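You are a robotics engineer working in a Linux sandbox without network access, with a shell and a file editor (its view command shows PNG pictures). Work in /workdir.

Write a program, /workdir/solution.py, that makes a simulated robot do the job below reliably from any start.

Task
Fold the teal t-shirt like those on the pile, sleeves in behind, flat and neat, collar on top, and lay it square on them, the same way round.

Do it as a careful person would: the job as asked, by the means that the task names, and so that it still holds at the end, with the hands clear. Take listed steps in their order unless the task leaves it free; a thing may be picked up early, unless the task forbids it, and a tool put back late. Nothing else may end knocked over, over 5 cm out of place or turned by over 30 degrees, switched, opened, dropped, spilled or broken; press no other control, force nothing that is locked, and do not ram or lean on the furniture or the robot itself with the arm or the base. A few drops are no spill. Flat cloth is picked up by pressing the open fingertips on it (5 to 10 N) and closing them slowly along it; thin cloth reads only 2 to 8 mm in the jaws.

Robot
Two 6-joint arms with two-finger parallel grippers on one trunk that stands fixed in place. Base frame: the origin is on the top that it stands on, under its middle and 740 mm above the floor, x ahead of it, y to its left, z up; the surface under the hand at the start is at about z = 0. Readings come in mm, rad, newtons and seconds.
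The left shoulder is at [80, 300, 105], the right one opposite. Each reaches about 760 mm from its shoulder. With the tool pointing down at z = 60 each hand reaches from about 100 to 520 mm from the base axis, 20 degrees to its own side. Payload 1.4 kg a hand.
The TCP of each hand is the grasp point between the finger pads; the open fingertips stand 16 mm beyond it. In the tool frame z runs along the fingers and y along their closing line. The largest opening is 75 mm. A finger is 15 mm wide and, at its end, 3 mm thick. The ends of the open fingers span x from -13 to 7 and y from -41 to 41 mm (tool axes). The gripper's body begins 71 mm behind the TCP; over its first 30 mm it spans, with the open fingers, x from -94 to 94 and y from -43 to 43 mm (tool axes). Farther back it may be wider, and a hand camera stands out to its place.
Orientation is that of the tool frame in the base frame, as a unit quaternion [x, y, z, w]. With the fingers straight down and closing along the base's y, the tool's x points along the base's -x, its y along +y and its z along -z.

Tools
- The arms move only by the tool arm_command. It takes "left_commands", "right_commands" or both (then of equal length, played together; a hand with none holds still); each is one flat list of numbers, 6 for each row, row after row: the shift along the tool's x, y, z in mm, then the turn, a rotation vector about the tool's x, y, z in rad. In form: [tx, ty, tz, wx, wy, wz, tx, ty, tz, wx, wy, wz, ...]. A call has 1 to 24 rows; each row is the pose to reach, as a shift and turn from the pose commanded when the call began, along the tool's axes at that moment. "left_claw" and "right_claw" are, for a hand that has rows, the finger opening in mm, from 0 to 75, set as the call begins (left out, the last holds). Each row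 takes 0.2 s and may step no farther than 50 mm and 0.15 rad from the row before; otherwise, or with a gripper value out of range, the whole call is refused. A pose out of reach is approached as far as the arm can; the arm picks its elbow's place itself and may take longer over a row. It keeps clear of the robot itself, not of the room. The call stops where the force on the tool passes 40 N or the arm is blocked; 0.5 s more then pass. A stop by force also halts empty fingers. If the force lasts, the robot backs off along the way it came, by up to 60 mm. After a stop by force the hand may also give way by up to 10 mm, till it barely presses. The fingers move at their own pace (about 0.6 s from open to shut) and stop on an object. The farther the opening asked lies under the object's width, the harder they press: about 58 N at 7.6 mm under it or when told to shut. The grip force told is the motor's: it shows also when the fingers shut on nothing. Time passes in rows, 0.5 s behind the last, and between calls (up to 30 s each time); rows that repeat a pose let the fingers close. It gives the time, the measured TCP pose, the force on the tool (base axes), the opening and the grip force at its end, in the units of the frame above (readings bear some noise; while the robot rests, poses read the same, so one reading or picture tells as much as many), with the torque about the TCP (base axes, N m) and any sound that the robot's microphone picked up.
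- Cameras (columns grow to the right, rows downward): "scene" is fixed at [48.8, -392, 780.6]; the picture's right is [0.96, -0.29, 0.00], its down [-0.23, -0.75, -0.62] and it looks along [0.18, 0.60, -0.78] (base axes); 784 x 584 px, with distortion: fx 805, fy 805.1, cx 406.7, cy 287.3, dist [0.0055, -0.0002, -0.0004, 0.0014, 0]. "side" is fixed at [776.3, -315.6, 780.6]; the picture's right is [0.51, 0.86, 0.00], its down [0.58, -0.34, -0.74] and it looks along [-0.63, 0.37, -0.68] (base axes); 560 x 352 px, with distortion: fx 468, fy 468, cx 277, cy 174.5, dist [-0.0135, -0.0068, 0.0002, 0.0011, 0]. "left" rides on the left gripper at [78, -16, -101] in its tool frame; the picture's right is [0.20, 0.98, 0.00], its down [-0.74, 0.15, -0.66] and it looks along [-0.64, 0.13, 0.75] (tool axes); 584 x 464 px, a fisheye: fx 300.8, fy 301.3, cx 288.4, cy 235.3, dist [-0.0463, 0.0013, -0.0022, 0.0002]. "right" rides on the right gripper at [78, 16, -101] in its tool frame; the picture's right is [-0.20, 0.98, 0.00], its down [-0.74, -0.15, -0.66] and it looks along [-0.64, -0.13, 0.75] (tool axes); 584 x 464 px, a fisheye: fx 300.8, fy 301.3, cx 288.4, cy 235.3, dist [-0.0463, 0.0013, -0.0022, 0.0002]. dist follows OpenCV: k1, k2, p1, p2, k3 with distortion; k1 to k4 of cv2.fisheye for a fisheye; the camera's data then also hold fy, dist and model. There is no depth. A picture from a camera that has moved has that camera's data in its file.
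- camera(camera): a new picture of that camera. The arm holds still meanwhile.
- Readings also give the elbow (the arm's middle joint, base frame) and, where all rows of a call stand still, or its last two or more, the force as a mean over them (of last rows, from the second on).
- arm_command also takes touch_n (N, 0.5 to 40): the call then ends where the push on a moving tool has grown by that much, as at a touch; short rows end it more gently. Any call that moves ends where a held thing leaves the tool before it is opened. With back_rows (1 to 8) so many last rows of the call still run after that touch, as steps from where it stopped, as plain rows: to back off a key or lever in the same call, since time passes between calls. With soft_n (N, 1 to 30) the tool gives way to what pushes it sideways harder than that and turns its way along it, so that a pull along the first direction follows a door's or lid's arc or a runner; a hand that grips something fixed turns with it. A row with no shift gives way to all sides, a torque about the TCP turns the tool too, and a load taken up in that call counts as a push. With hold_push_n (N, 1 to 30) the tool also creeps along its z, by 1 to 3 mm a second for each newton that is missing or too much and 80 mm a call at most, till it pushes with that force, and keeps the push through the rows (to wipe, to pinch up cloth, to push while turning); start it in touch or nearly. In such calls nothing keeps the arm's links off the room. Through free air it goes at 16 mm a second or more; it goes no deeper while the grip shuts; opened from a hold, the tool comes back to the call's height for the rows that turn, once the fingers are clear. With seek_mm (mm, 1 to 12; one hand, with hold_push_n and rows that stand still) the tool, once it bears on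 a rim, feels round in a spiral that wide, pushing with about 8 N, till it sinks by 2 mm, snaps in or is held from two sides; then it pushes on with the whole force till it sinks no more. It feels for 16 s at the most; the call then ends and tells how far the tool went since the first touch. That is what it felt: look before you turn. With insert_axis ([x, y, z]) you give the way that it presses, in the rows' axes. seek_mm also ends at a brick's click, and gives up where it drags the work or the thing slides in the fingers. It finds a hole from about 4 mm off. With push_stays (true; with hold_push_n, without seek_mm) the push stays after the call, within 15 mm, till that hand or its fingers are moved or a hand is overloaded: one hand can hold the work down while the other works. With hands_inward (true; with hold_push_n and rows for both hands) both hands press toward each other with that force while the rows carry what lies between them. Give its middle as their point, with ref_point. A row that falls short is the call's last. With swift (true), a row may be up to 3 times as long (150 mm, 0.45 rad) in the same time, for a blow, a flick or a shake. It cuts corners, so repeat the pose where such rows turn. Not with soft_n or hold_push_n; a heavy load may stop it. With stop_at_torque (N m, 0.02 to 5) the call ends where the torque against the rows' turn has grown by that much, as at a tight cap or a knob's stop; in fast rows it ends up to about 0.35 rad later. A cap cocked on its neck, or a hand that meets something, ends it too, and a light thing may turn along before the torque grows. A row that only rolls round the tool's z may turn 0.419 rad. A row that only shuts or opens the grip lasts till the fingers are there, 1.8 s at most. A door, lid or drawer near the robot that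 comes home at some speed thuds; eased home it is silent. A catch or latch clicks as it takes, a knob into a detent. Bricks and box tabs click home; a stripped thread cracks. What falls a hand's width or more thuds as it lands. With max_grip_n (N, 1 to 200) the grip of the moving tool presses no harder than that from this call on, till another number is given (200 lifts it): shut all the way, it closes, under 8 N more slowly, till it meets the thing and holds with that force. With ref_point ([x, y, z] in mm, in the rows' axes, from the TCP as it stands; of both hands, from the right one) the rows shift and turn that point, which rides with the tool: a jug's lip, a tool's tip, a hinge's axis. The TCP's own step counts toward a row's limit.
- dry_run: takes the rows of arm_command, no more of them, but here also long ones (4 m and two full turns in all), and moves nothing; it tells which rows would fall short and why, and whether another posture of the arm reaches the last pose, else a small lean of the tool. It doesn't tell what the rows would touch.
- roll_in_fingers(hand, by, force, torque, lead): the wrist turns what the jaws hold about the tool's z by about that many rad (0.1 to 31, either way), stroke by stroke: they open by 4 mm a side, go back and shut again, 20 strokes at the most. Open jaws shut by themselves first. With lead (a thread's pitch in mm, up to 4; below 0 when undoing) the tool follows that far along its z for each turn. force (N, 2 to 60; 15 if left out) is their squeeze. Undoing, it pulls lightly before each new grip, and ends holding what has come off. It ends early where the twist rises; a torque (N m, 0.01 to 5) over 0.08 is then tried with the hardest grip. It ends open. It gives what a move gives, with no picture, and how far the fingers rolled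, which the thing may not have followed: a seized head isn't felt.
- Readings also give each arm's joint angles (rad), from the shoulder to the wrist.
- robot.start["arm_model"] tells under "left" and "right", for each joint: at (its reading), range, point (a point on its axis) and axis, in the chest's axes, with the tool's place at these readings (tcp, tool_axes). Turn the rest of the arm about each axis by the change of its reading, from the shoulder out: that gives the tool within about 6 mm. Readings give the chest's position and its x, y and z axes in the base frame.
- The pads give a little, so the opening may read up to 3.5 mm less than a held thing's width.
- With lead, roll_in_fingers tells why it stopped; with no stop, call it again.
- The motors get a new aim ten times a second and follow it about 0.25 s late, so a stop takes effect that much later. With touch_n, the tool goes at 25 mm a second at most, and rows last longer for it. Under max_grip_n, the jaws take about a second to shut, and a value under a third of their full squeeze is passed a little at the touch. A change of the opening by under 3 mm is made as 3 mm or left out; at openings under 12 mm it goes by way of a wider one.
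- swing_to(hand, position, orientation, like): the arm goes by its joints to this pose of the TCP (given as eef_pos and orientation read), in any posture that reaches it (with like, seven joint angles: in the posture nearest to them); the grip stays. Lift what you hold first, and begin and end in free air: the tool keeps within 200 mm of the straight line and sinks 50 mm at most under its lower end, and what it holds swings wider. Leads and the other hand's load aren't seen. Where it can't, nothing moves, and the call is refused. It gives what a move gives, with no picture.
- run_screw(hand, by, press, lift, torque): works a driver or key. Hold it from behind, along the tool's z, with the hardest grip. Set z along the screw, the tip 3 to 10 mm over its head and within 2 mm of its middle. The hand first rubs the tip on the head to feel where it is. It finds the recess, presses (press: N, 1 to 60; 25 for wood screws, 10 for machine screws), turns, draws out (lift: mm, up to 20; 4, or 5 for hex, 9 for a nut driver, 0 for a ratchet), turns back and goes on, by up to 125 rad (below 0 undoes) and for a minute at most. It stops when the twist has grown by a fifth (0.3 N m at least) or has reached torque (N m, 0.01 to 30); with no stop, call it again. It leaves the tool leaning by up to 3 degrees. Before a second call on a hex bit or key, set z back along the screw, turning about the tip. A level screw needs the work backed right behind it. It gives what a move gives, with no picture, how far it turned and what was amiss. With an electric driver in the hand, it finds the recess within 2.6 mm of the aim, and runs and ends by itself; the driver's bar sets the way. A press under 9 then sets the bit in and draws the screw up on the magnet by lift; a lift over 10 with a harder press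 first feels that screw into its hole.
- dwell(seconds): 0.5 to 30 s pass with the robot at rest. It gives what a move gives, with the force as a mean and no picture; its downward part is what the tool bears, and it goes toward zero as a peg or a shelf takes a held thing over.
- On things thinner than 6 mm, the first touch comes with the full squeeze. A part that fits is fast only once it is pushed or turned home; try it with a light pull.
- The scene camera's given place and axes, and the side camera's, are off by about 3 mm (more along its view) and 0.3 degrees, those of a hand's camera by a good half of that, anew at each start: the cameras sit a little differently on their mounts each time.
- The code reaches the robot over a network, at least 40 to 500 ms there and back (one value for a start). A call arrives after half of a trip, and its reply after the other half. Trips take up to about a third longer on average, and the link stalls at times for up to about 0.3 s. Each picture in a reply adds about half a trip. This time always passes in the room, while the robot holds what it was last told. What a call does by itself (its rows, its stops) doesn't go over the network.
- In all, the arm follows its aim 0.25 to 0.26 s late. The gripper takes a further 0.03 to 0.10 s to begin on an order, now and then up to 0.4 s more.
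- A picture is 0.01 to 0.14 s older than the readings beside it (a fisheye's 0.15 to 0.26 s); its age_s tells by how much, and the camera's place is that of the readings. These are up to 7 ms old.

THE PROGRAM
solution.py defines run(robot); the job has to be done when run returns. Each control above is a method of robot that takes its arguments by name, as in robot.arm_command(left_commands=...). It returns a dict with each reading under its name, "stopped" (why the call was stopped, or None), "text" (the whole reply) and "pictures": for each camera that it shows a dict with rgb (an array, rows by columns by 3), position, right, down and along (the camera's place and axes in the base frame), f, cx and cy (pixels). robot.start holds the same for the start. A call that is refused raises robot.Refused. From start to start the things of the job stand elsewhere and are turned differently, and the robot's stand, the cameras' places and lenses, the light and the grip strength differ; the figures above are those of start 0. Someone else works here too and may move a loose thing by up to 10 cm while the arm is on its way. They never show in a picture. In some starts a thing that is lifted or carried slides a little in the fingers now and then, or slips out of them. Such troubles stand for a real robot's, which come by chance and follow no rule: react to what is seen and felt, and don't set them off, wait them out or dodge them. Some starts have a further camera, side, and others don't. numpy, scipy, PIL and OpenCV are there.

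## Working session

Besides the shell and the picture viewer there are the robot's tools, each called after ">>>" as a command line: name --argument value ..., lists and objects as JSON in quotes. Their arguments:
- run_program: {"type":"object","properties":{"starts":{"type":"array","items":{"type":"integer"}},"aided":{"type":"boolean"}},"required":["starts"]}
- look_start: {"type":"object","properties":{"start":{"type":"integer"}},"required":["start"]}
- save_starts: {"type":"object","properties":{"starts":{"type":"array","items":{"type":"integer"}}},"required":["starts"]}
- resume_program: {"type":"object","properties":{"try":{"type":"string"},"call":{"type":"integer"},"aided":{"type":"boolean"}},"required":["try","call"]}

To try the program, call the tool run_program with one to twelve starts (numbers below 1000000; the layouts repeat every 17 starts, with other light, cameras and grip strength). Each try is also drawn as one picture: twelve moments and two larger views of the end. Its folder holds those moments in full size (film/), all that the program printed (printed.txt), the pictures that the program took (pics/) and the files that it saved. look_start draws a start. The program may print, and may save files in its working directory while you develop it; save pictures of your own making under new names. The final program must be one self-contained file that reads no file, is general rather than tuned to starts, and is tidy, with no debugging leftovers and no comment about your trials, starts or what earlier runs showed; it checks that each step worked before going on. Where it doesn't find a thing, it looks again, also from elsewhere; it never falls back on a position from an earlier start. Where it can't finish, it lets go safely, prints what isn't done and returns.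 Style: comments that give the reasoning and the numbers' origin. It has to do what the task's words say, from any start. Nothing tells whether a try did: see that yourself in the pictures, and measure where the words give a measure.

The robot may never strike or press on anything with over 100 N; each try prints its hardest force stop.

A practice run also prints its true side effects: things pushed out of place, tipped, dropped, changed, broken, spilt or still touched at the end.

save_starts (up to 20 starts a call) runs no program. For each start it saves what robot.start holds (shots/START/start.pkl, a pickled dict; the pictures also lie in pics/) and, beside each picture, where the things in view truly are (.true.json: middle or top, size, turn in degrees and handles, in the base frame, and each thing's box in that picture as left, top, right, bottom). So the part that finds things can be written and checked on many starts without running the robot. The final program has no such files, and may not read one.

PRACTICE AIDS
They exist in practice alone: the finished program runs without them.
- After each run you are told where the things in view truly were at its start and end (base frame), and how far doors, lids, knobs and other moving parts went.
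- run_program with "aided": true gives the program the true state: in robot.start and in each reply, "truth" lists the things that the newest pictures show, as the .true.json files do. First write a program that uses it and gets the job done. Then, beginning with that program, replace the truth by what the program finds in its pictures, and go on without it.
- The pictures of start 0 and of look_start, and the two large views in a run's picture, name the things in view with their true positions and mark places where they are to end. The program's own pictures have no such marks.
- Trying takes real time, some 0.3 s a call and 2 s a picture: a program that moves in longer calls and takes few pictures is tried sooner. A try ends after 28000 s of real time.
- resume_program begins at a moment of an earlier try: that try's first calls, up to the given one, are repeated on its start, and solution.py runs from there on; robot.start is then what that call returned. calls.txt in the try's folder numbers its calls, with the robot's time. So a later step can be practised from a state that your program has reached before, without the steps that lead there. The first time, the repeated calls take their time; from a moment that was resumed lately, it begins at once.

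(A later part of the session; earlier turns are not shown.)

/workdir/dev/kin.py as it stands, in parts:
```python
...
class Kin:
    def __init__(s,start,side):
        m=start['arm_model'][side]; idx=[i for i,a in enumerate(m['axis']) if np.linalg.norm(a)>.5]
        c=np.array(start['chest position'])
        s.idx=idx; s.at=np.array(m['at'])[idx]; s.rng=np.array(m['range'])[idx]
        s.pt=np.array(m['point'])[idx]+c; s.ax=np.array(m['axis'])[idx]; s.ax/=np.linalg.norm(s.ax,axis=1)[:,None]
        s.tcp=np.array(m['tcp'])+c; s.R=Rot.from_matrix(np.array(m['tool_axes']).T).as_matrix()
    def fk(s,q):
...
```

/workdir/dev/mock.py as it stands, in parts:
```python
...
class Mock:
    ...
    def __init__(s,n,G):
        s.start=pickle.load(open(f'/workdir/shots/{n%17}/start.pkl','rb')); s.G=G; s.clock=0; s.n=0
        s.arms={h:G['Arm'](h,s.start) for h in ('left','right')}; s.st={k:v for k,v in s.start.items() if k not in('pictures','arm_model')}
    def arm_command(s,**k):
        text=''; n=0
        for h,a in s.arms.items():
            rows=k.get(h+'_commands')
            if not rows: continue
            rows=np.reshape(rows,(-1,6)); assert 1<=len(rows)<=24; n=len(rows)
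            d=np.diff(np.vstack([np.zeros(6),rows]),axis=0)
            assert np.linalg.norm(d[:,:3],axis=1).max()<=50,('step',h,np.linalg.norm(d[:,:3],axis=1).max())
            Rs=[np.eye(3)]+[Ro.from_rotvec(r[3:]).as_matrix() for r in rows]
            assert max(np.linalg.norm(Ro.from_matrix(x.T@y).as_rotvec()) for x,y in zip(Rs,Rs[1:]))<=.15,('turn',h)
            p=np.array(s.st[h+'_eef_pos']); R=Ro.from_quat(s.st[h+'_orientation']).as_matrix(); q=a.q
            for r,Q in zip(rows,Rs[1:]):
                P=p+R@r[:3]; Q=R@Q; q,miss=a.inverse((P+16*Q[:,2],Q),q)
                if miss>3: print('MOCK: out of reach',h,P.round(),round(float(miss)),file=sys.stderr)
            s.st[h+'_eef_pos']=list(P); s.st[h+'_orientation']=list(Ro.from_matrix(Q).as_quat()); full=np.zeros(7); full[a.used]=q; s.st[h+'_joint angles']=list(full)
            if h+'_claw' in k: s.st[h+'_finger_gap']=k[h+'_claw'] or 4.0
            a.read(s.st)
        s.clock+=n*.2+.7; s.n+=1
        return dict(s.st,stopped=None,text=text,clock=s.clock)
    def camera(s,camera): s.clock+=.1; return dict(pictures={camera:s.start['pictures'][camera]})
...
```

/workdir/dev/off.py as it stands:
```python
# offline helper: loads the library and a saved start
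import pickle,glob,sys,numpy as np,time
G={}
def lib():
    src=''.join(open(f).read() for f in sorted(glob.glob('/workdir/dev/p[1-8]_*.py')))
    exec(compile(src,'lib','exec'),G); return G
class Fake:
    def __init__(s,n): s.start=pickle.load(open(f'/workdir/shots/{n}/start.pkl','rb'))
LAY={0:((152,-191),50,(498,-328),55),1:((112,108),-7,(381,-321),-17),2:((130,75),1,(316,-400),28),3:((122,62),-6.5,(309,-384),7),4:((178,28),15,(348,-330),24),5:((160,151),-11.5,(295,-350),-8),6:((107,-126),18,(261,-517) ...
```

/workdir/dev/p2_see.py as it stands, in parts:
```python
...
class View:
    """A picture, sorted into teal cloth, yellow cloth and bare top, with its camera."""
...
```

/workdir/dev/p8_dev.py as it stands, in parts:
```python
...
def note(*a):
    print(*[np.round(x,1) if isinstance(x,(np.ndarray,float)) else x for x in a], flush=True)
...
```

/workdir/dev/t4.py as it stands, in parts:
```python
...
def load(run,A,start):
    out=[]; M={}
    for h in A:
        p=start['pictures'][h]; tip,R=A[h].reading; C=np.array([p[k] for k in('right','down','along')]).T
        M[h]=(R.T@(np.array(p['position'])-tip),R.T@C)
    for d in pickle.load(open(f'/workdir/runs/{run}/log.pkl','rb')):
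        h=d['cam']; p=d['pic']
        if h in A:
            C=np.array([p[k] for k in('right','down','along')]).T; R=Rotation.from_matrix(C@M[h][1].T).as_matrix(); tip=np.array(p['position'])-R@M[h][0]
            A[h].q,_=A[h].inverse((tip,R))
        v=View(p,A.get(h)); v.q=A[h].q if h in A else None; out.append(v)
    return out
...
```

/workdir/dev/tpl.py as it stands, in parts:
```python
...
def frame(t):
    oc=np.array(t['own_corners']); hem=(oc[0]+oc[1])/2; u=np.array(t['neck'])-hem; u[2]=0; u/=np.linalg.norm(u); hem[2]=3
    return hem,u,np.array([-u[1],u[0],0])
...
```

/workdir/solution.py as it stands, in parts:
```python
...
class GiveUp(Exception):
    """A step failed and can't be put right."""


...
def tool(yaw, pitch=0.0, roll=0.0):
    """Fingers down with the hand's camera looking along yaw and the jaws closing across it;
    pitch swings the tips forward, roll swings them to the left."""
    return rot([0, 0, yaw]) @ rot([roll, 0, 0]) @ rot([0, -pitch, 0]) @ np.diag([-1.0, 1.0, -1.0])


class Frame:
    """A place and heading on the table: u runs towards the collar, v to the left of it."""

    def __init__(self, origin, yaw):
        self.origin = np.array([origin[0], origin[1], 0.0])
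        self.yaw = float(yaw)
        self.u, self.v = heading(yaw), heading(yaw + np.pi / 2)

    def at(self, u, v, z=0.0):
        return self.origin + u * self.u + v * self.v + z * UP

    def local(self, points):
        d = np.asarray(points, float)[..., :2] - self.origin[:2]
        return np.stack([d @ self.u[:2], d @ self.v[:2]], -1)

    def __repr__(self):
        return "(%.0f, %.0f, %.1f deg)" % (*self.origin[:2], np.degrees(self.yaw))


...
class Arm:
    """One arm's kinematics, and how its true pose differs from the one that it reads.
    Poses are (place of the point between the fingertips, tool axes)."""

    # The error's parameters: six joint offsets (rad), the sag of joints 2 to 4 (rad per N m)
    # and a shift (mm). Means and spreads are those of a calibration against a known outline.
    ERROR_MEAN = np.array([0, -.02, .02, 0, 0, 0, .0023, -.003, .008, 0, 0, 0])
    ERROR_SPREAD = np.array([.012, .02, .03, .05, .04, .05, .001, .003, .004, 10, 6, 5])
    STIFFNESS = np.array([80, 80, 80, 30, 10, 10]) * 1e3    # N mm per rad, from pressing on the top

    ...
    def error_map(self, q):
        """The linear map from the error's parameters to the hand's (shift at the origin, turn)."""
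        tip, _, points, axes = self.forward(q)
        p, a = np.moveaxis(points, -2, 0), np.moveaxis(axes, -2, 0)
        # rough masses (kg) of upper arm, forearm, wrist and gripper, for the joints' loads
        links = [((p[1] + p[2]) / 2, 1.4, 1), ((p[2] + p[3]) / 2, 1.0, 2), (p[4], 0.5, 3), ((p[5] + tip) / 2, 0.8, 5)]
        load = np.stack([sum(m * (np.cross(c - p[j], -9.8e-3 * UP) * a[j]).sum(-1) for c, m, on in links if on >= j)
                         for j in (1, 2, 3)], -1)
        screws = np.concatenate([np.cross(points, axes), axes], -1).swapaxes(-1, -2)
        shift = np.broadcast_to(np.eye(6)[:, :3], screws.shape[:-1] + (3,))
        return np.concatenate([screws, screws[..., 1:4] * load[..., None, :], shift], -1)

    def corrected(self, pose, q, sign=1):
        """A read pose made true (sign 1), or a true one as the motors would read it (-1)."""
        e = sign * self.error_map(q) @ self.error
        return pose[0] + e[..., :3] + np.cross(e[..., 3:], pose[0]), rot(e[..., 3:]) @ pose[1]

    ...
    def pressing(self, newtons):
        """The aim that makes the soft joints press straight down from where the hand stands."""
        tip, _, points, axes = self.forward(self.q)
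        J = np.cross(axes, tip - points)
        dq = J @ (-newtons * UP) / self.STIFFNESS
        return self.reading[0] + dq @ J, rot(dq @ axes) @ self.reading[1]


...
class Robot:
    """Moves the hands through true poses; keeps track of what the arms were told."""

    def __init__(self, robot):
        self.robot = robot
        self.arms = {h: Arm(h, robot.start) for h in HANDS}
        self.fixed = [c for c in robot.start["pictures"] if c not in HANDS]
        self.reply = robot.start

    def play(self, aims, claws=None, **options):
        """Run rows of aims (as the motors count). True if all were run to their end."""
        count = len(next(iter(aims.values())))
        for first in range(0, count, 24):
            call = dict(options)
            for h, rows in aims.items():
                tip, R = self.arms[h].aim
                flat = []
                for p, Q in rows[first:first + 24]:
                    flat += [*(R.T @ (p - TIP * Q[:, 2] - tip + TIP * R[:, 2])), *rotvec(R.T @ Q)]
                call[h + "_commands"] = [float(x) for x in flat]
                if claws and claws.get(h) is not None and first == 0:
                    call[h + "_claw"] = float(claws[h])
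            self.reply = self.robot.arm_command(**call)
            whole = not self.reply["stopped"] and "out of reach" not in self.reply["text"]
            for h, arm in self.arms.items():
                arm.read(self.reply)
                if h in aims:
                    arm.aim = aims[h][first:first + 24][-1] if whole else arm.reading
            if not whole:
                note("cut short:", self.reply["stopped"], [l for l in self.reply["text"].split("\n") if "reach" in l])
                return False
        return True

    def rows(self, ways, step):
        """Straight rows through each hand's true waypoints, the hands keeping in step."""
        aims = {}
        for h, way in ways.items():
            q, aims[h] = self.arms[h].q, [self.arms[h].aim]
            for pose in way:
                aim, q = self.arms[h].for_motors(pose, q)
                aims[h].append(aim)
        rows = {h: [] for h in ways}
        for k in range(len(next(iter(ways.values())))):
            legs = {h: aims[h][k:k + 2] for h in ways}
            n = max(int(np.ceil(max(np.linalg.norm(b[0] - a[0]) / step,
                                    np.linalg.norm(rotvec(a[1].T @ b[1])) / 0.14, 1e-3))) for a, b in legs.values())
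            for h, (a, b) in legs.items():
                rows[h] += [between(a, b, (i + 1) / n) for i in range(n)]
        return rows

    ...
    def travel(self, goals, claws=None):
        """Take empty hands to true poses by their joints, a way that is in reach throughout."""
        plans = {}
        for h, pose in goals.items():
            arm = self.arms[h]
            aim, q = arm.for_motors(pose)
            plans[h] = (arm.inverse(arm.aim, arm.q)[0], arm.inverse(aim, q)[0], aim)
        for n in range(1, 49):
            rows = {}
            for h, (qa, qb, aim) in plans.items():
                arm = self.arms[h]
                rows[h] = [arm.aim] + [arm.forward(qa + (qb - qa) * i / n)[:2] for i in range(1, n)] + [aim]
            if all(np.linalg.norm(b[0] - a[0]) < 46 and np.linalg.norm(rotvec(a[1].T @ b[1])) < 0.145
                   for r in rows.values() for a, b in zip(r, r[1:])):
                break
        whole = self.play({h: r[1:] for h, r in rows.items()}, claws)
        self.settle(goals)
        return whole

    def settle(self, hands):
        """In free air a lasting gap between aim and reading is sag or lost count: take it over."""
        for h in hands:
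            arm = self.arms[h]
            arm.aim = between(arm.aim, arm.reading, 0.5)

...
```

```bash
cd /workdir/dev; cp p1_base.py old_p1.txt; cat > p1_base.py <<'E'
import cv2
import numpy as np
from scipy.spatial import cKDTree
from scipy.spatial.transform import Rotation

HANDS = ("left", "right")
UP = np.array([0.0, 0.0, 1.0])
TIP = 16.0          # the fingertips stand this far beyond the TCP (robot's data)
rad = np.radians


class GiveUp(Exception):
    """A step failed and can't be put right."""


# ---------------------------------------------------------------- geometry
# A pose is (point between the fingertips, tool axes as columns), in mm in the base frame.
# Most functions also take arrays of vectors or poses.

def rot(w):
    w = np.asarray(w, float)
    return Rotation.from_rotvec(w.reshape(-1, 3)).as_matrix().reshape(w.shape + (3,))


def rotvec(R):
    return Rotation.from_matrix(R.reshape(-1, 3, 3)).as_rotvec().reshape(R.shape[:-1])


def length(v):
    return np.linalg.norm(v, axis=-1)


def unit(v):
    return np.asarray(v, float) / length(v)[..., None]


def heading(yaw):
    return np.stack([np.cos(yaw), np.sin(yaw), np.zeros_like(yaw, float)], -1)


def bearing(v):
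    return np.arctan2(v[..., 1], v[..., 0])


def wrap(a):
    return (a + np.pi) % (2 * np.pi) - np.pi


def tool(yaw, pitch=0.0, roll=0.0):
    """Fingers down with the hand's camera looking along yaw and the jaws closing across it;
    pitch swings the tips forward, roll swings them to the left."""
    return rot([0, 0, yaw]) @ rot([roll, 0, 0]) @ rot([0, -pitch, 0]) @ np.diag([-1.0, 1.0, -1.0])


def between(a, b, t):
    return a[0] + (b[0] - a[0]) * t, a[1] @ rot(t * rotvec(a[1].T @ b[1]))


def raised(pose, z):
    return pose[0] + z * UP, pose[1]


class Frame:
    """A place and heading on the table: u runs towards the collar, v to the left of it."""

    def __init__(self, origin, yaw):
        self.origin = np.array([origin[0], origin[1], 0.0])
        self.yaw = float(wrap(yaw))
        self.u, self.v = heading(self.yaw), heading(self.yaw + np.pi / 2)

    def at(self, u, v, z=0.0):
        return self.origin + u * self.u + v * self.v + z * UP

    def local(self, points):
        d = np.asarray(points, float)[..., :2] - self.origin[:2]
        return np.stack([d @ self.u[:2], d @ self.v[:2]], -1)

    def moved(self, u=0.0, v=0.0, turn=0.0, about=0.0):
        """This frame turned about its point (about, 0), then shifted along its present axes."""
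        return Frame(self.at(about + u, v) - about * heading(self.yaw + turn), self.yaw + turn)

    def __repr__(self):
        return "(%.0f, %.0f, %.1f deg)" % (*self.origin[:2], np.degrees(self.yaw))


# ---------------------------------------------------------------- arms

class Arm:
    """One arm's kinematics, and how its true pose differs from the one that it reads."""

    # The error's parameters: six joint offsets (rad), the sag of joints 2 to 4 (rad per N m)
    # and a shift (mm). Means and spreads are those of a calibration against a known outline.
    ERROR_MEAN = np.array([0, -.02, .02, 0, 0, 0, .0023, -.003, .008, 0, 0, 0])
    ERROR_SPREAD = np.array([.012, .02, .03, .05, .04, .05, .001, .003, .004, 10, 6, 5])
    STIFFNESS = np.array([80, 80, 80, 30, 10, 10]) * 1e3    # N mm per rad, from pressing on the top
    # Balls (x, y, z from the fingertips, radius) round fingers, body, wrist and camera.
    HAND = np.array([[-3, 0, -15, 15], [-20, 0, -50, 35], [-44, 0, -100, 52], [-44, 0, -150, 36],
                     [20, 0, -130, 18], [80, 0, -122, 28]], float)

    def __init__(self, name, start):
        model = start["arm_model"][name]
        self.name, self.side = name, 1 if name == "left" else -1
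        self.used = [i for i, a in enumerate(model["axis"]) if length(a) > 0.5]
        chest = np.array(start["chest position"])
        self.q0 = np.array(model["at"])[self.used]
        self.limits = np.array(model["range"])[self.used]
        self.points = np.array(model["point"])[self.used] + chest
        self.axes = unit(np.array(model["axis"])[self.used])
        self.R0 = Rotation.from_matrix(np.array(model["tool_axes"]).T).as_matrix()
        self.tip0 = np.array(model["tcp"]) + chest + TIP * self.R0[:, 2]
        self.base = self.points[0] * [1, 1, 0]
        # the axes of the last two joints meet in the wrist point, which stays in the arm's plane
        wrist = self.points[5] + self.axes[5] * ((self.points[4] - self.points[5]) @ self.axes[5])
        self.wrist = self.R0.T @ (wrist - self.tip0)
        self.links = length(np.diff([*self.points[1:4], wrist], axis=0))
        self.shoulder = complex(np.hypot(*(self.points[1] - self.base)[:2]), self.points[1][2])
        self.zero = 0.0
        self.zero = self.q0 - self.solve((self.tip0, self.R0))[0]
        self.error = self.ERROR_MEAN.copy()
        self.read(start)
        self.aim = self.reading         # the commanded pose, as the motors count

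    def read(self, reply):
        R = Rotation.from_quat(reply[self.name + "_orientation"]).as_matrix()
        self.reading = (np.array(reply[self.name + "_eef_pos"]) + TIP * R[:, 2], R)
        self.q = np.array(reply[self.name + "_joint angles"])[self.used]
        self.gap = reply[self.name + "_finger_gap"]
        self.force = np.array(reply[self.name + "_force"])

    def forward(self, q):
        """Tip, tool axes, and each joint's point and axis at these angles."""
        R, t = np.tile(np.eye(3), q.shape[:-1] + (1, 1)), 0.0
        points, axes = [], []
        for i in range(6):
            points.append(R @ self.points[i] + t)
            axes.append(R @ self.axes[i])
            R = R @ rot(self.axes[i] * (q[..., i, None] - self.q0[i]))
            t = points[i] - R @ self.points[i]
        return R @ self.tip0 + t, R @ self.R0, np.stack(points, -2), np.stack(axes, -2)

    def solve(self, pose):
        """Joint angles for a pose with the elbow up, and the arm's bends in the room. Places in
        the arm's plane are complex numbers, reach + i height."""
        tip, R = pose
        wrist = tip + R @ self.wrist
        azimuth = bearing(wrist - self.base)
        out, normal = heading(azimuth), heading(azimuth + np.pi / 2)
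        z = R[..., 2]
        hand = np.exp(1j * np.arctan2(z[..., 2], (z * out).sum(-1)))
        upper, fore, last = self.links
        joint = ((wrist - self.base) * out).sum(-1) + 1j * wrist[..., 2] - last * hand
        d = joint - self.shoulder
        bend = np.arccos(np.clip((abs(d) ** 2 - upper ** 2 - fore ** 2) / (2 * upper * fore), -1, 1))
        rise = np.angle(d) + np.angle(upper + fore * np.exp(1j * bend))
        hinge = out * -hand.imag[..., None] + UP * hand.real[..., None]      # the fifth joint's axis
        q = np.stack([-azimuth, -rise, bend, rise - bend - np.angle(hand),
                      np.arcsin(np.clip((z * normal).sum(-1), -1, 1)),
                      np.arctan2((hinge * R[..., 1]).sum(-1), -(hinge * R[..., 0]).sum(-1))], -1)
        q[..., 5] *= -1
        bends = [self.base + out * np.real(p)[..., None] + UP * np.imag(p)[..., None]
                 for p in (self.shoulder + 0 * d, self.shoulder + upper * np.exp(1j * rise), joint)]
        return q + self.zero, bends + [wrist + 60 * hinge]

    def error_map(self, q):
        """The linear map from the error's parameters to the hand's (shift at the origin, turn)."""
        tip, _, points, axes = self.forward(q)
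        p, a = np.moveaxis(points, -2, 0), np.moveaxis(axes, -2, 0)
        # rough masses (kg) of upper arm, forearm, wrist and gripper, for the joints' loads
        links = [((p[1] + p[2]) / 2, 1.4, 1), ((p[2] + p[3]) / 2, 1.0, 2), (p[4], 0.5, 3), ((p[5] + tip) / 2, 0.8, 5)]
        load = np.stack([sum(m * (np.cross(c - p[j], -9.8e-3 * UP) * a[j]).sum(-1) for c, m, on in links if on >= j)
                         for j in (1, 2, 3)], -1)
        screws = np.concatenate([np.cross(points, axes), axes], -1).swapaxes(-1, -2)
        shift = np.broadcast_to(np.eye(6)[:, :3], screws.shape[:-1] + (3,))
        return np.concatenate([screws, screws[..., 1:4] * load[..., None, :], shift], -1)

    def corrected(self, pose, q, sign=1):
        """A read pose made true (sign 1), or a true one as the motors would read it (-1)."""
        e = sign * self.error_map(q) @ self.error
        return pose[0] + e[..., :3] + np.cross(e[..., 3:], pose[0]), rot(e[..., 3:]) @ pose[1]

    @property
    def pose(self):
        return self.corrected(self.reading, self.q)

    def for_motors(self, pose):
        return self.corrected(pose, self.solve(pose)[0], -1)

    def reaches(self, pose):
        """Whether the true pose can be taken with every joint 5 degrees from its end, and the
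        elbow bent by 35 degrees: nearer to straight, the arm follows its aim badly."""
        q = self.solve((pose[0] - self.error[9:], pose[1]))[0] - self.error[:6]
        margin = rad(np.array([5, 5, 5, 5, 5, 5]))
        inside = (q > self.limits[:, 0] + margin) & (q < self.limits[:, 1] - margin)
        return inside.all(-1) & (q[..., 2] - self.zero[2] > rad(35))

    def balls(self, pose):
        """The arm at a pose as balls: their middles and radii."""
        shoulder, elbow, joint, housing = self.solve(pose)[1]
        limbs = [(a + (b - a) * t, 44) for a, b in ((shoulder, elbow), (elbow, joint)) for t in (.3, .55, .8, 1)]
        hand = [(pose[0] + pose[1] @ ball[:3], ball[3]) for ball in self.HAND]
        middles, radii = zip(*limbs, (housing, 42), *hand)
        return np.stack(middles, -2), np.array(radii, float)

    def pressing(self, newtons):
        """The aim that makes the soft joints press straight down from where the hand stands."""
        tip, _, points, axes = self.forward(self.q)
        J = np.cross(axes, tip - points)
        dq = J @ (-newtons * UP) / self.STIFFNESS
        return self.reading[0] + dq @ J, rot(dq @ axes) @ self.reading[1]


def apart(a, b):
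    """The least gap between two sets of balls."""
    return (length(a[0][..., :, None, :] - b[0][..., None, :, :]) - a[1][:, None] - b[1]).min((-1, -2))


def off_mast(balls):
    """The least gap between balls and the trunk, a mast of 55 mm radius on the base's axis."""
    return (length(balls[0][..., :2]) - balls[1] - 55).min(-1)


class Robot:
    """Moves the hands through true poses; keeps track of what the arms were told."""

    def __init__(self, robot):
        self.robot = robot
        self.arms = {h: Arm(h, robot.start) for h in HANDS}
        self.fixed = [c for c in robot.start["pictures"] if c not in HANDS]
        self.reply = robot.start

    def commands(self, aims):
        call = {}
        for h, rows in aims.items():
            tip, R = self.arms[h].aim
            call[h + "_commands"] = [float(x) for p, Q in rows
                                     for x in (*(R.T @ (p - TIP * Q[:, 2] - tip + TIP * R[:, 2])), *rotvec(R.T @ Q))]
        return call

    def play(self, aims, claws=None, **options):
        """Run rows of aims (as the motors count). True if all were run to their end."""
        for first in range(0, len(next(iter(aims.values()))), 24):
            part = {h: rows[first:first + 24] for h, rows in aims.items()}
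            jaws = {h + "_claw": float(claws[h]) for h in part if claws and h in claws and first == 0}
            self.reply = self.robot.arm_command(**self.commands(part), **jaws, **options)
            whole = not self.reply["stopped"] and "out of reach" not in self.reply["text"]
            for h, arm in self.arms.items():
                arm.read(self.reply)
                if h in part:
                    arm.aim = part[h][-1] if whole else arm.reading
            if not whole:
                note("cut short:", self.reply["stopped"], [l for l in self.reply["text"].split("\n") if "reach" in l])
                return False
        return True

    def rows(self, ways, step):
        """Straight rows through each hand's true waypoints, the hands keeping in step."""
        aims = {h: [self.arms[h].aim] + [self.arms[h].for_motors(pose) for pose in way] for h, way in ways.items()}
        rows = {h: [] for h in ways}
        for k in range(len(next(iter(ways.values())))):
            legs = {h: aims[h][k:k + 2] for h in ways}
            n = max(int(np.ceil(max(length(b[0] - a[0]) / step, length(rotvec(a[1].T @ b[1])) / 0.14, 1e-3)))
                    for a, b in legs.values())
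            for h, (a, b) in legs.items():
                rows[h] += [between(a, b, (i + 1) / n) for i in range(n)]
        return rows

    def move(self, ways, step=40.0, claws=None, rest=0, **options):
        rows = self.rows(ways, step)
        return self.play({h: r + r[-1:] * rest for h, r in rows.items()}, claws, **options)

    def hold(self, hands, rows=1, claws=None, **options):
        return self.play({h: [self.arms[h].aim] * rows for h in hands}, claws, **options)

    def travel(self, goals, claws=None):
        """Take empty hands to true poses by their joints, a way that is in reach throughout."""
        aims = {h: self.arms[h].for_motors(pose) for h, pose in goals.items()}
        for n in range(1, 49):
            rows, fine = {}, True
            for h, aim in aims.items():
                arm = self.arms[h]
                tips, turns = arm.forward(np.linspace(arm.solve(arm.aim)[0], arm.solve(aim)[0], n + 1))[:2]
                rows[h] = list(zip(tips, turns))[1:-1] + [aim]
                fine &= length(np.diff(tips - TIP * turns[..., 2], axis=0)).max() < 47
                fine &= length(rotvec(turns[1:] @ turns[:-1].swapaxes(1, 2))).max() < 0.14
            if fine:
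                break
        whole = self.play(rows, claws)
        self.settle(goals)
        return whole

    def settle(self, hands):
        """In free air a lasting gap between aim and reading is sag or lost count: take it over."""
        for h in hands:
            arm = self.arms[h]
            arm.aim = between(arm.aim, arm.reading, 0.5)

    def look(self, camera):
        picture = self.robot.camera(camera=camera)["pictures"][camera]
        return View(picture, self.arms.get(camera))
E
cat > t5.py <<'E'
from off import *
globals().update(lib())
np.set_printoptions(precision=2,suppress=True,linewidth=200)
for s in (7,3):
  A=Robot(Fake(s)).arms
  for h in HANDS:
    a=A[h]; rng=np.random.default_rng(0)
    q=a.q0+rng.uniform(-1,1,(2000,6))*[1,.5,.6,.7,.9,1.8]
    tip,R,_,_=a.forward(q); t=time.time(); q2,_=a.solve((tip,R)); t=time.time()-t
    tip2,R2,_,_=a.forward(q2)
    print(h,np.percentile(abs(np.degrees(q2-q)),95,axis=0),np.percentile(length(tip2-tip),[50,95]),t,np.degrees(a.zero),a.links,a.wrist)
E
python3 t5.py
```

```text
left [0.   0.01 0.02 0.01 0.   0.  ] [0.02 0.05] 0.0038483142852783203 [  0.01  90.    13.76 -13.76  90.     0.  ] [264.02 252.23  74.  ] [ -44.     -0.03 -182.26]
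right [109.62   0.01   0.02   0.01  98.03 193.98] [308.42 739.81] 0.00435638427734375 [  0.78  89.99  13.79 -13.77  89.36   0.7 ] [263.99 252.19  74.02] [ -44.     -0.03 -182.32]
left [0.   0.   0.01 0.01 0.   0.  ] [0.01 0.02] 0.004769802093505859 [ -0.    90.01  13.73 -13.75  90.    -0.01] [264.01 252.28  74.02] [ -44.02   -0.05 -182.25]
right [109.62   0.01   0.03   0.02  98.03 193.98] [307.82 739.2 ] 0.004093647003173828 [  0.87  90.    13.77 -13.76  89.36   0.66] [264.04 252.27  74.01] [ -44.03    0.01 -182.37]
```

```bash
cd /workdir/dev; ls -la; cat mk.sh; cat p1_base.py
```

```text
total 14860
drwxr-xr-x 2 agent agent    4096 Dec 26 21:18 .
drwxr-xr-x 8 agent agent    4096 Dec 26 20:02 ..
-rw-r--r-- 1 agent agent    2670 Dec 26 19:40 base0.py
-rw-r--r-- 1 agent agent   58954 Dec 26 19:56 cal.pkl
-rw-r--r-- 1 agent agent    2923 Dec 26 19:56 cal.py
-rw-r--r-- 1 agent agent    2169 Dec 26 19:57 cal2.py
-rw-r--r-- 1 agent agent    1044 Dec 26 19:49 cam.py
-rw-r--r-- 1 agent agent    2161 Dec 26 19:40 e1.py
-rw-r--r-- 1 agent agent    1169 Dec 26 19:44 e2.py
-rw-r--r-- 1 agent agent    1350 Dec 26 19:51 e3.py
-rw-r--r-- 1 agent agent     917 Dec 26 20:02 e4.py
-rw-r--r-- 1 agent agent    6337 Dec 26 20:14 e5.py
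-rw-r--r-- 1 agent agent    5627 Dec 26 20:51 e6.py
-rw-r--r-- 1 agent agent     389 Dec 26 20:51 err7.pkl
-rw-r--r-- 1 agent agent    2126 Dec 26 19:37 kin.py
-rw-r--r-- 1 agent agent    1202 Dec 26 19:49 lay.py
-rw-r--r-- 1 agent agent     112 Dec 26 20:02 mk.sh
-rw-r--r-- 1 agent agent    2329 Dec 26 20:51 mock.py
-rw-r--r-- 1 agent agent     950 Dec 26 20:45 ms.py
-rw-r--r-- 1 agent agent     890 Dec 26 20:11 off.py
-rw-r--r-- 1 agent agent   11604 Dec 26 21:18 old_p1.txt
-rw-r--r-- 1 agent agent   13949 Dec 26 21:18 p1_base.py
-rw-r--r-- 1 agent agent   10278 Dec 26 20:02 p2_see.py
-rw-r--r-- 1 agent agent    2212 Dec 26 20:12 p3_cloth.py
-rw-r--r-- 1 agent agent    1472 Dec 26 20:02 p8_dev.py
-rw-r--r-- 1 agent agent     396 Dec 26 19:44 ps.py
-rw-r--r-- 1 agent agent     964 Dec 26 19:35 sheet.py
-rw-r--r-- 1 agent agent 2812890 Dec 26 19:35 sheet_right.png
-rw-r--r-- 1 agent agent 2888750 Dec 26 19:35 sheet_scene.png
-rw-r--r-- 1 agent agent 2593028 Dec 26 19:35 sheet_side.png
-rw-r--r-- 1 agent agent     997 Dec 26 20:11 t1.py
-rw-r--r-- 1 agent agent    1092 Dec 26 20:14 t2.py
-rw-r--r-- 1 agent agent     372 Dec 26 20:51 t3.py
-rw-r--r-- 1 agent agent    1527 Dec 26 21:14 t4.py
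-rw-r--r-- 1 agent agent     509 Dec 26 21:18 t5.py
-rw-r--r-- 1 agent agent    1232 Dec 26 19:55 tpl.py
-rw-r--r-- 1 agent agent 2110995 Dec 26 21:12 v.png
-rw-r--r-- 1 agent agent 2151334 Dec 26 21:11 v1.png
-rw-r--r-- 1 agent agent 2414521 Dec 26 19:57 v2.png
cd /workdir; cat dev/p[1-8]_*.py dev/$1.py > solution.py; python3 -m py_compile solution.py && echo built; date
import cv2
import numpy as np
from scipy.spatial import cKDTree
from scipy.spatial.transform import Rotation

HANDS = ("left", "right")
UP = np.array([0.0, 0.0, 1.0])
TIP = 16.0          # the fingertips stand this far beyond the TCP (robot's data)
rad = np.radians


class GiveUp(Exception):
    """A step failed and can't be put right."""


# ---------------------------------------------------------------- geometry
# A pose is (point between the fingertips, tool axes as columns), in mm in the base frame.
# Most functions also take arrays of vectors or poses.

def rot(w):
    w = np.asarray(w, float)
    return Rotation.from_rotvec(w.reshape(-1, 3)).as_matrix().reshape(w.shape + (3,))


def rotvec(R):
    return Rotation.from_matrix(R.reshape(-1, 3, 3)).as_rotvec().reshape(R.shape[:-1])


def length(v):
    return np.linalg.norm(v, axis=-1)


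def unit(v):
    return np.asarray(v, float) / length(v)[..., None]


def heading(yaw):
    return np.stack([np.cos(yaw), np.sin(yaw), np.zeros_like(yaw, float)], -1)


def bearing(v):
    return np.arctan2(v[..., 1], v[..., 0])


def wrap(a):
    return (a + np.pi) % (2 * np.pi) - np.pi


def tool(yaw, pitch=0.0, roll=0.0):
    """Fingers down with the hand's camera looking along yaw and the jaws closing across it;
    pitch swings the tips forward, roll swings them to the left."""
    return rot([0, 0, yaw]) @ rot([roll, 0, 0]) @ rot([0, -pitch, 0]) @ np.diag([-1.0, 1.0, -1.0])


def between(a, b, t):
    return a[0] + (b[0] - a[0]) * t, a[1] @ rot(t * rotvec(a[1].T @ b[1]))


def raised(pose, z):
    return pose[0] + z * UP, pose[1]


class Frame:
    """A place and heading on the table: u runs towards the collar, v to the left of it."""

    def __init__(self, origin, yaw):
        self.origin = np.array([origin[0], origin[1], 0.0])
        self.yaw = float(wrap(yaw))
        self.u, self.v = heading(self.yaw), heading(self.yaw + np.pi / 2)

    def at(self, u, v, z=0.0):
        return self.origin + u * self.u + v * self.v + z * UP

    def local(self, points):
        d = np.asarray(points, float)[..., :2] - self.origin[:2]
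        return np.stack([d @ self.u[:2], d @ self.v[:2]], -1)

    def moved(self, u=0.0, v=0.0, turn=0.0, about=0.0):
        """This frame turned about its point (about, 0), then shifted along its present axes."""
        return Frame(self.at(about + u, v) - about * heading(self.yaw + turn), self.yaw + turn)

    def __repr__(self):
        return "(%.0f, %.0f, %.1f deg)" % (*self.origin[:2], np.degrees(self.yaw))


# ---------------------------------------------------------------- arms

class Arm:
    """One arm's kinematics, and how its true pose differs from the one that it reads."""

    # The error's parameters: six joint offsets (rad), the sag of joints 2 to 4 (rad per N m)
    # and a shift (mm). Means and spreads are those of a calibration against a known outline.
    ERROR_MEAN = np.array([0, -.02, .02, 0, 0, 0, .0023, -.003, .008, 0, 0, 0])
    ERROR_SPREAD = np.array([.012, .02, .03, .05, .04, .05, .001, .003, .004, 10, 6, 5])
    STIFFNESS = np.array([80, 80, 80, 30, 10, 10]) * 1e3    # N mm per rad, from pressing on the top
    # Balls (x, y, z from the fingertips, radius) round fingers, body, wrist and camera.
    HAND = np.array([[-3, 0, -15, 15], [-20, 0, -50, 35], [-44, 0, -100, 52], [-44, 0, -150, 36],
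                     [20, 0, -130, 18], [80, 0, -122, 28]], float)

    def __init__(self, name, start):
        model = start["arm_model"][name]
        self.name, self.side = name, 1 if name == "left" else -1
        self.used = [i for i, a in enumerate(model["axis"]) if length(a) > 0.5]
        chest = np.array(start["chest position"])
        self.q0 = np.array(model["at"])[self.used]
        self.limits = np.array(model["range"])[self.used]
        self.points = np.array(model["point"])[self.used] + chest
        self.axes = unit(np.array(model["axis"])[self.used])
        self.R0 = Rotation.from_matrix(np.array(model["tool_axes"]).T).as_matrix()
        self.tip0 = np.array(model["tcp"]) + chest + TIP * self.R0[:, 2]
        self.base = self.points[0] * [1, 1, 0]
        # the axes of the last two joints meet in the wrist point, which stays in the arm's plane
        wrist = self.points[5] + self.axes[5] * ((self.points[4] - self.points[5]) @ self.axes[5])
        self.wrist = self.R0.T @ (wrist - self.tip0)
        self.links = length(np.diff([*self.points[1:4], wrist], axis=0))
        self.shoulder = complex(np.hypot(*(self.points[1] - self.base)[:2]), self.points[1][2])
        self.zero = 0.0
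        self.zero = self.q0 - self.solve((self.tip0, self.R0))[0]
        self.error = self.ERROR_MEAN.copy()
        self.read(start)
        self.aim = self.reading         # the commanded pose, as the motors count

    def read(self, reply):
        R = Rotation.from_quat(reply[self.name + "_orientation"]).as_matrix()
        self.reading = (np.array(reply[self.name + "_eef_pos"]) + TIP * R[:, 2], R)
        self.q = np.array(reply[self.name + "_joint angles"])[self.used]
        self.gap = reply[self.name + "_finger_gap"]
        self.force = np.array(reply[self.name + "_force"])

    def forward(self, q):
        """Tip, tool axes, and each joint's point and axis at these angles."""
        R, t = np.tile(np.eye(3), q.shape[:-1] + (1, 1)), 0.0
        points, axes = [], []
        for i in range(6):
            points.append(R @ self.points[i] + t)
            axes.append(R @ self.axes[i])
            R = R @ rot(self.axes[i] * (q[..., i, None] - self.q0[i]))
            t = points[i] - R @ self.points[i]
        return R @ self.tip0 + t, R @ self.R0, np.stack(points, -2), np.stack(axes, -2)

    def solve(self, pose):
        """Joint angles for a pose with the elbow up, and the arm's bends in the room. Places in
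        the arm's plane are complex numbers, reach + i height."""
        tip, R = pose
        wrist = tip + R @ self.wrist
        azimuth = bearing(wrist - self.base)
        out, normal = heading(azimuth), heading(azimuth + np.pi / 2)
        z = R[..., 2]
        hand = np.exp(1j * np.arctan2(z[..., 2], (z * out).sum(-1)))
        upper, fore, last = self.links
        joint = ((wrist - self.base) * out).sum(-1) + 1j * wrist[..., 2] - last * hand
        d = joint - self.shoulder
        bend = np.arccos(np.clip((abs(d) ** 2 - upper ** 2 - fore ** 2) / (2 * upper * fore), -1, 1))
        rise = np.angle(d) + np.angle(upper + fore * np.exp(1j * bend))
        hinge = out * -hand.imag[..., None] + UP * hand.real[..., None]      # the fifth joint's axis
        q = np.stack([-azimuth, -rise, bend, rise - bend - np.angle(hand),
                      np.arcsin(np.clip((z * normal).sum(-1), -1, 1)),
                      np.arctan2((hinge * R[..., 1]).sum(-1), -(hinge * R[..., 0]).sum(-1))], -1)
        q[..., 5] *= -1
        bends = [self.base + out * np.real(p)[..., None] + UP * np.imag(p)[..., None]
                 for p in (self.shoulder + 0 * d, self.shoulder + upper * np.exp(1j * rise), joint)]
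        return q + self.zero, bends + [wrist + 60 * hinge]

    def error_map(self, q):
        """The linear map from the error's parameters to the hand's (shift at the origin, turn)."""
        tip, _, points, axes = self.forward(q)
        p, a = np.moveaxis(points, -2, 0), np.moveaxis(axes, -2, 0)
        # rough masses (kg) of upper arm, forearm, wrist and gripper, for the joints' loads
        links = [((p[1] + p[2]) / 2, 1.4, 1), ((p[2] + p[3]) / 2, 1.0, 2), (p[4], 0.5, 3), ((p[5] + tip) / 2, 0.8, 5)]
        load = np.stack([sum(m * (np.cross(c - p[j], -9.8e-3 * UP) * a[j]).sum(-1) for c, m, on in links if on >= j)
                         for j in (1, 2, 3)], -1)
        screws = np.concatenate([np.cross(points, axes), axes], -1).swapaxes(-1, -2)
        shift = np.broadcast_to(np.eye(6)[:, :3], screws.shape[:-1] + (3,))
        return np.concatenate([screws, screws[..., 1:4] * load[..., None, :], shift], -1)

    def corrected(self, pose, q, sign=1):
        """A read pose made true (sign 1), or a true one as the motors would read it (-1)."""
        e = sign * self.error_map(q) @ self.error
        return pose[0] + e[..., :3] + np.cross(e[..., 3:], pose[0]), rot(e[..., 3:]) @ pose[1]

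    @property
    def pose(self):
        return self.corrected(self.reading, self.q)

    def for_motors(self, pose):
        return self.corrected(pose, self.solve(pose)[0], -1)

    def reaches(self, pose):
        """Whether the true pose can be taken with every joint 5 degrees from its end, and the
        elbow bent by 35 degrees: nearer to straight, the arm follows its aim badly."""
        q = self.solve((pose[0] - self.error[9:], pose[1]))[0] - self.error[:6]
        margin = rad(np.array([5, 5, 5, 5, 5, 5]))
        inside = (q > self.limits[:, 0] + margin) & (q < self.limits[:, 1] - margin)
        return inside.all(-1) & (q[..., 2] - self.zero[2] > rad(35))

    def balls(self, pose):
        """The arm at a pose as balls: their middles and radii."""
        shoulder, elbow, joint, housing = self.solve(pose)[1]
        limbs = [(a + (b - a) * t, 44) for a, b in ((shoulder, elbow), (elbow, joint)) for t in (.3, .55, .8, 1)]
        hand = [(pose[0] + pose[1] @ ball[:3], ball[3]) for ball in self.HAND]
        middles, radii = zip(*limbs, (housing, 42), *hand)
        return np.stack(middles, -2), np.array(radii, float)

    def pressing(self, newtons):
        """The aim that makes the soft joints press straight down from where the hand stands."""
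        tip, _, points, axes = self.forward(self.q)
        J = np.cross(axes, tip - points)
        dq = J @ (-newtons * UP) / self.STIFFNESS
        return self.reading[0] + dq @ J, rot(dq @ axes) @ self.reading[1]


def apart(a, b):
    """The least gap between two sets of balls."""
    return (length(a[0][..., :, None, :] - b[0][..., None, :, :]) - a[1][:, None] - b[1]).min((-1, -2))


def off_mast(balls):
    """The least gap between balls and the trunk, a mast of 55 mm radius on the base's axis."""
    return (length(balls[0][..., :2]) - balls[1] - 55).min(-1)


class Robot:
    """Moves the hands through true poses; keeps track of what the arms were told."""

    def __init__(self, robot):
        self.robot = robot
        self.arms = {h: Arm(h, robot.start) for h in HANDS}
        self.fixed = [c for c in robot.start["pictures"] if c not in HANDS]
        self.reply = robot.start

    def commands(self, aims):
        call = {}
        for h, rows in aims.items():
            tip, R = self.arms[h].aim
            call[h + "_commands"] = [float(x) for p, Q in rows
                                     for x in (*(R.T @ (p - TIP * Q[:, 2] - tip + TIP * R[:, 2])), *rotvec(R.T @ Q))]
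        return call

    def play(self, aims, claws=None, **options):
        """Run rows of aims (as the motors count). True if all were run to their end."""
        for first in range(0, len(next(iter(aims.values()))), 24):
            part = {h: rows[first:first + 24] for h, rows in aims.items()}
            jaws = {h + "_claw": float(claws[h]) for h in part if claws and h in claws and first == 0}
            self.reply = self.robot.arm_command(**self.commands(part), **jaws, **options)
            whole = not self.reply["stopped"] and "out of reach" not in self.reply["text"]
            for h, arm in self.arms.items():
                arm.read(self.reply)
                if h in part:
                    arm.aim = part[h][-1] if whole else arm.reading
            if not whole:
                note("cut short:", self.reply["stopped"], [l for l in self.reply["text"].split("\n") if "reach" in l])
                return False
        return True

    def rows(self, ways, step):
        """Straight rows through each hand's true waypoints, the hands keeping in step."""
        aims = {h: [self.arms[h].aim] + [self.arms[h].for_motors(pose) for pose in way] for h, way in ways.items()}
        rows = {h: [] for h in ways}
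        for k in range(len(next(iter(ways.values())))):
            legs = {h: aims[h][k:k + 2] for h in ways}
            n = max(int(np.ceil(max(length(b[0] - a[0]) / step, length(rotvec(a[1].T @ b[1])) / 0.14, 1e-3)))
                    for a, b in legs.values())
            for h, (a, b) in legs.items():
                rows[h] += [between(a, b, (i + 1) / n) for i in range(n)]
        return rows

    def move(self, ways, step=40.0, claws=None, rest=0, **options):
        rows = self.rows(ways, step)
        return self.play({h: r + r[-1:] * rest for h, r in rows.items()}, claws, **options)

    def hold(self, hands, rows=1, claws=None, **options):
        return self.play({h: [self.arms[h].aim] * rows for h in hands}, claws, **options)

    def travel(self, goals, claws=None):
        """Take empty hands to true poses by their joints, a way that is in reach throughout."""
        aims = {h: self.arms[h].for_motors(pose) for h, pose in goals.items()}
        for n in range(1, 49):
            rows, fine = {}, True
            for h, aim in aims.items():
                arm = self.arms[h]
                tips, turns = arm.forward(np.linspace(arm.solve(arm.aim)[0], arm.solve(aim)[0], n + 1))[:2]
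                rows[h] = list(zip(tips, turns))[1:-1] + [aim]
                fine &= length(np.diff(tips - TIP * turns[..., 2], axis=0)).max() < 47
                fine &= length(rotvec(turns[1:] @ turns[:-1].swapaxes(1, 2))).max() < 0.14
            if fine:
                break
        whole = self.play(rows, claws)
        self.settle(goals)
        return whole

    def settle(self, hands):
        """In free air a lasting gap between aim and reading is sag or lost count: take it over."""
        for h in hands:
            arm = self.arms[h]
            arm.aim = between(arm.aim, arm.reading, 0.5)

    def look(self, camera):
        picture = self.robot.camera(camera=camera)["pictures"][camera]
        return View(picture, self.arms.get(camera))
```

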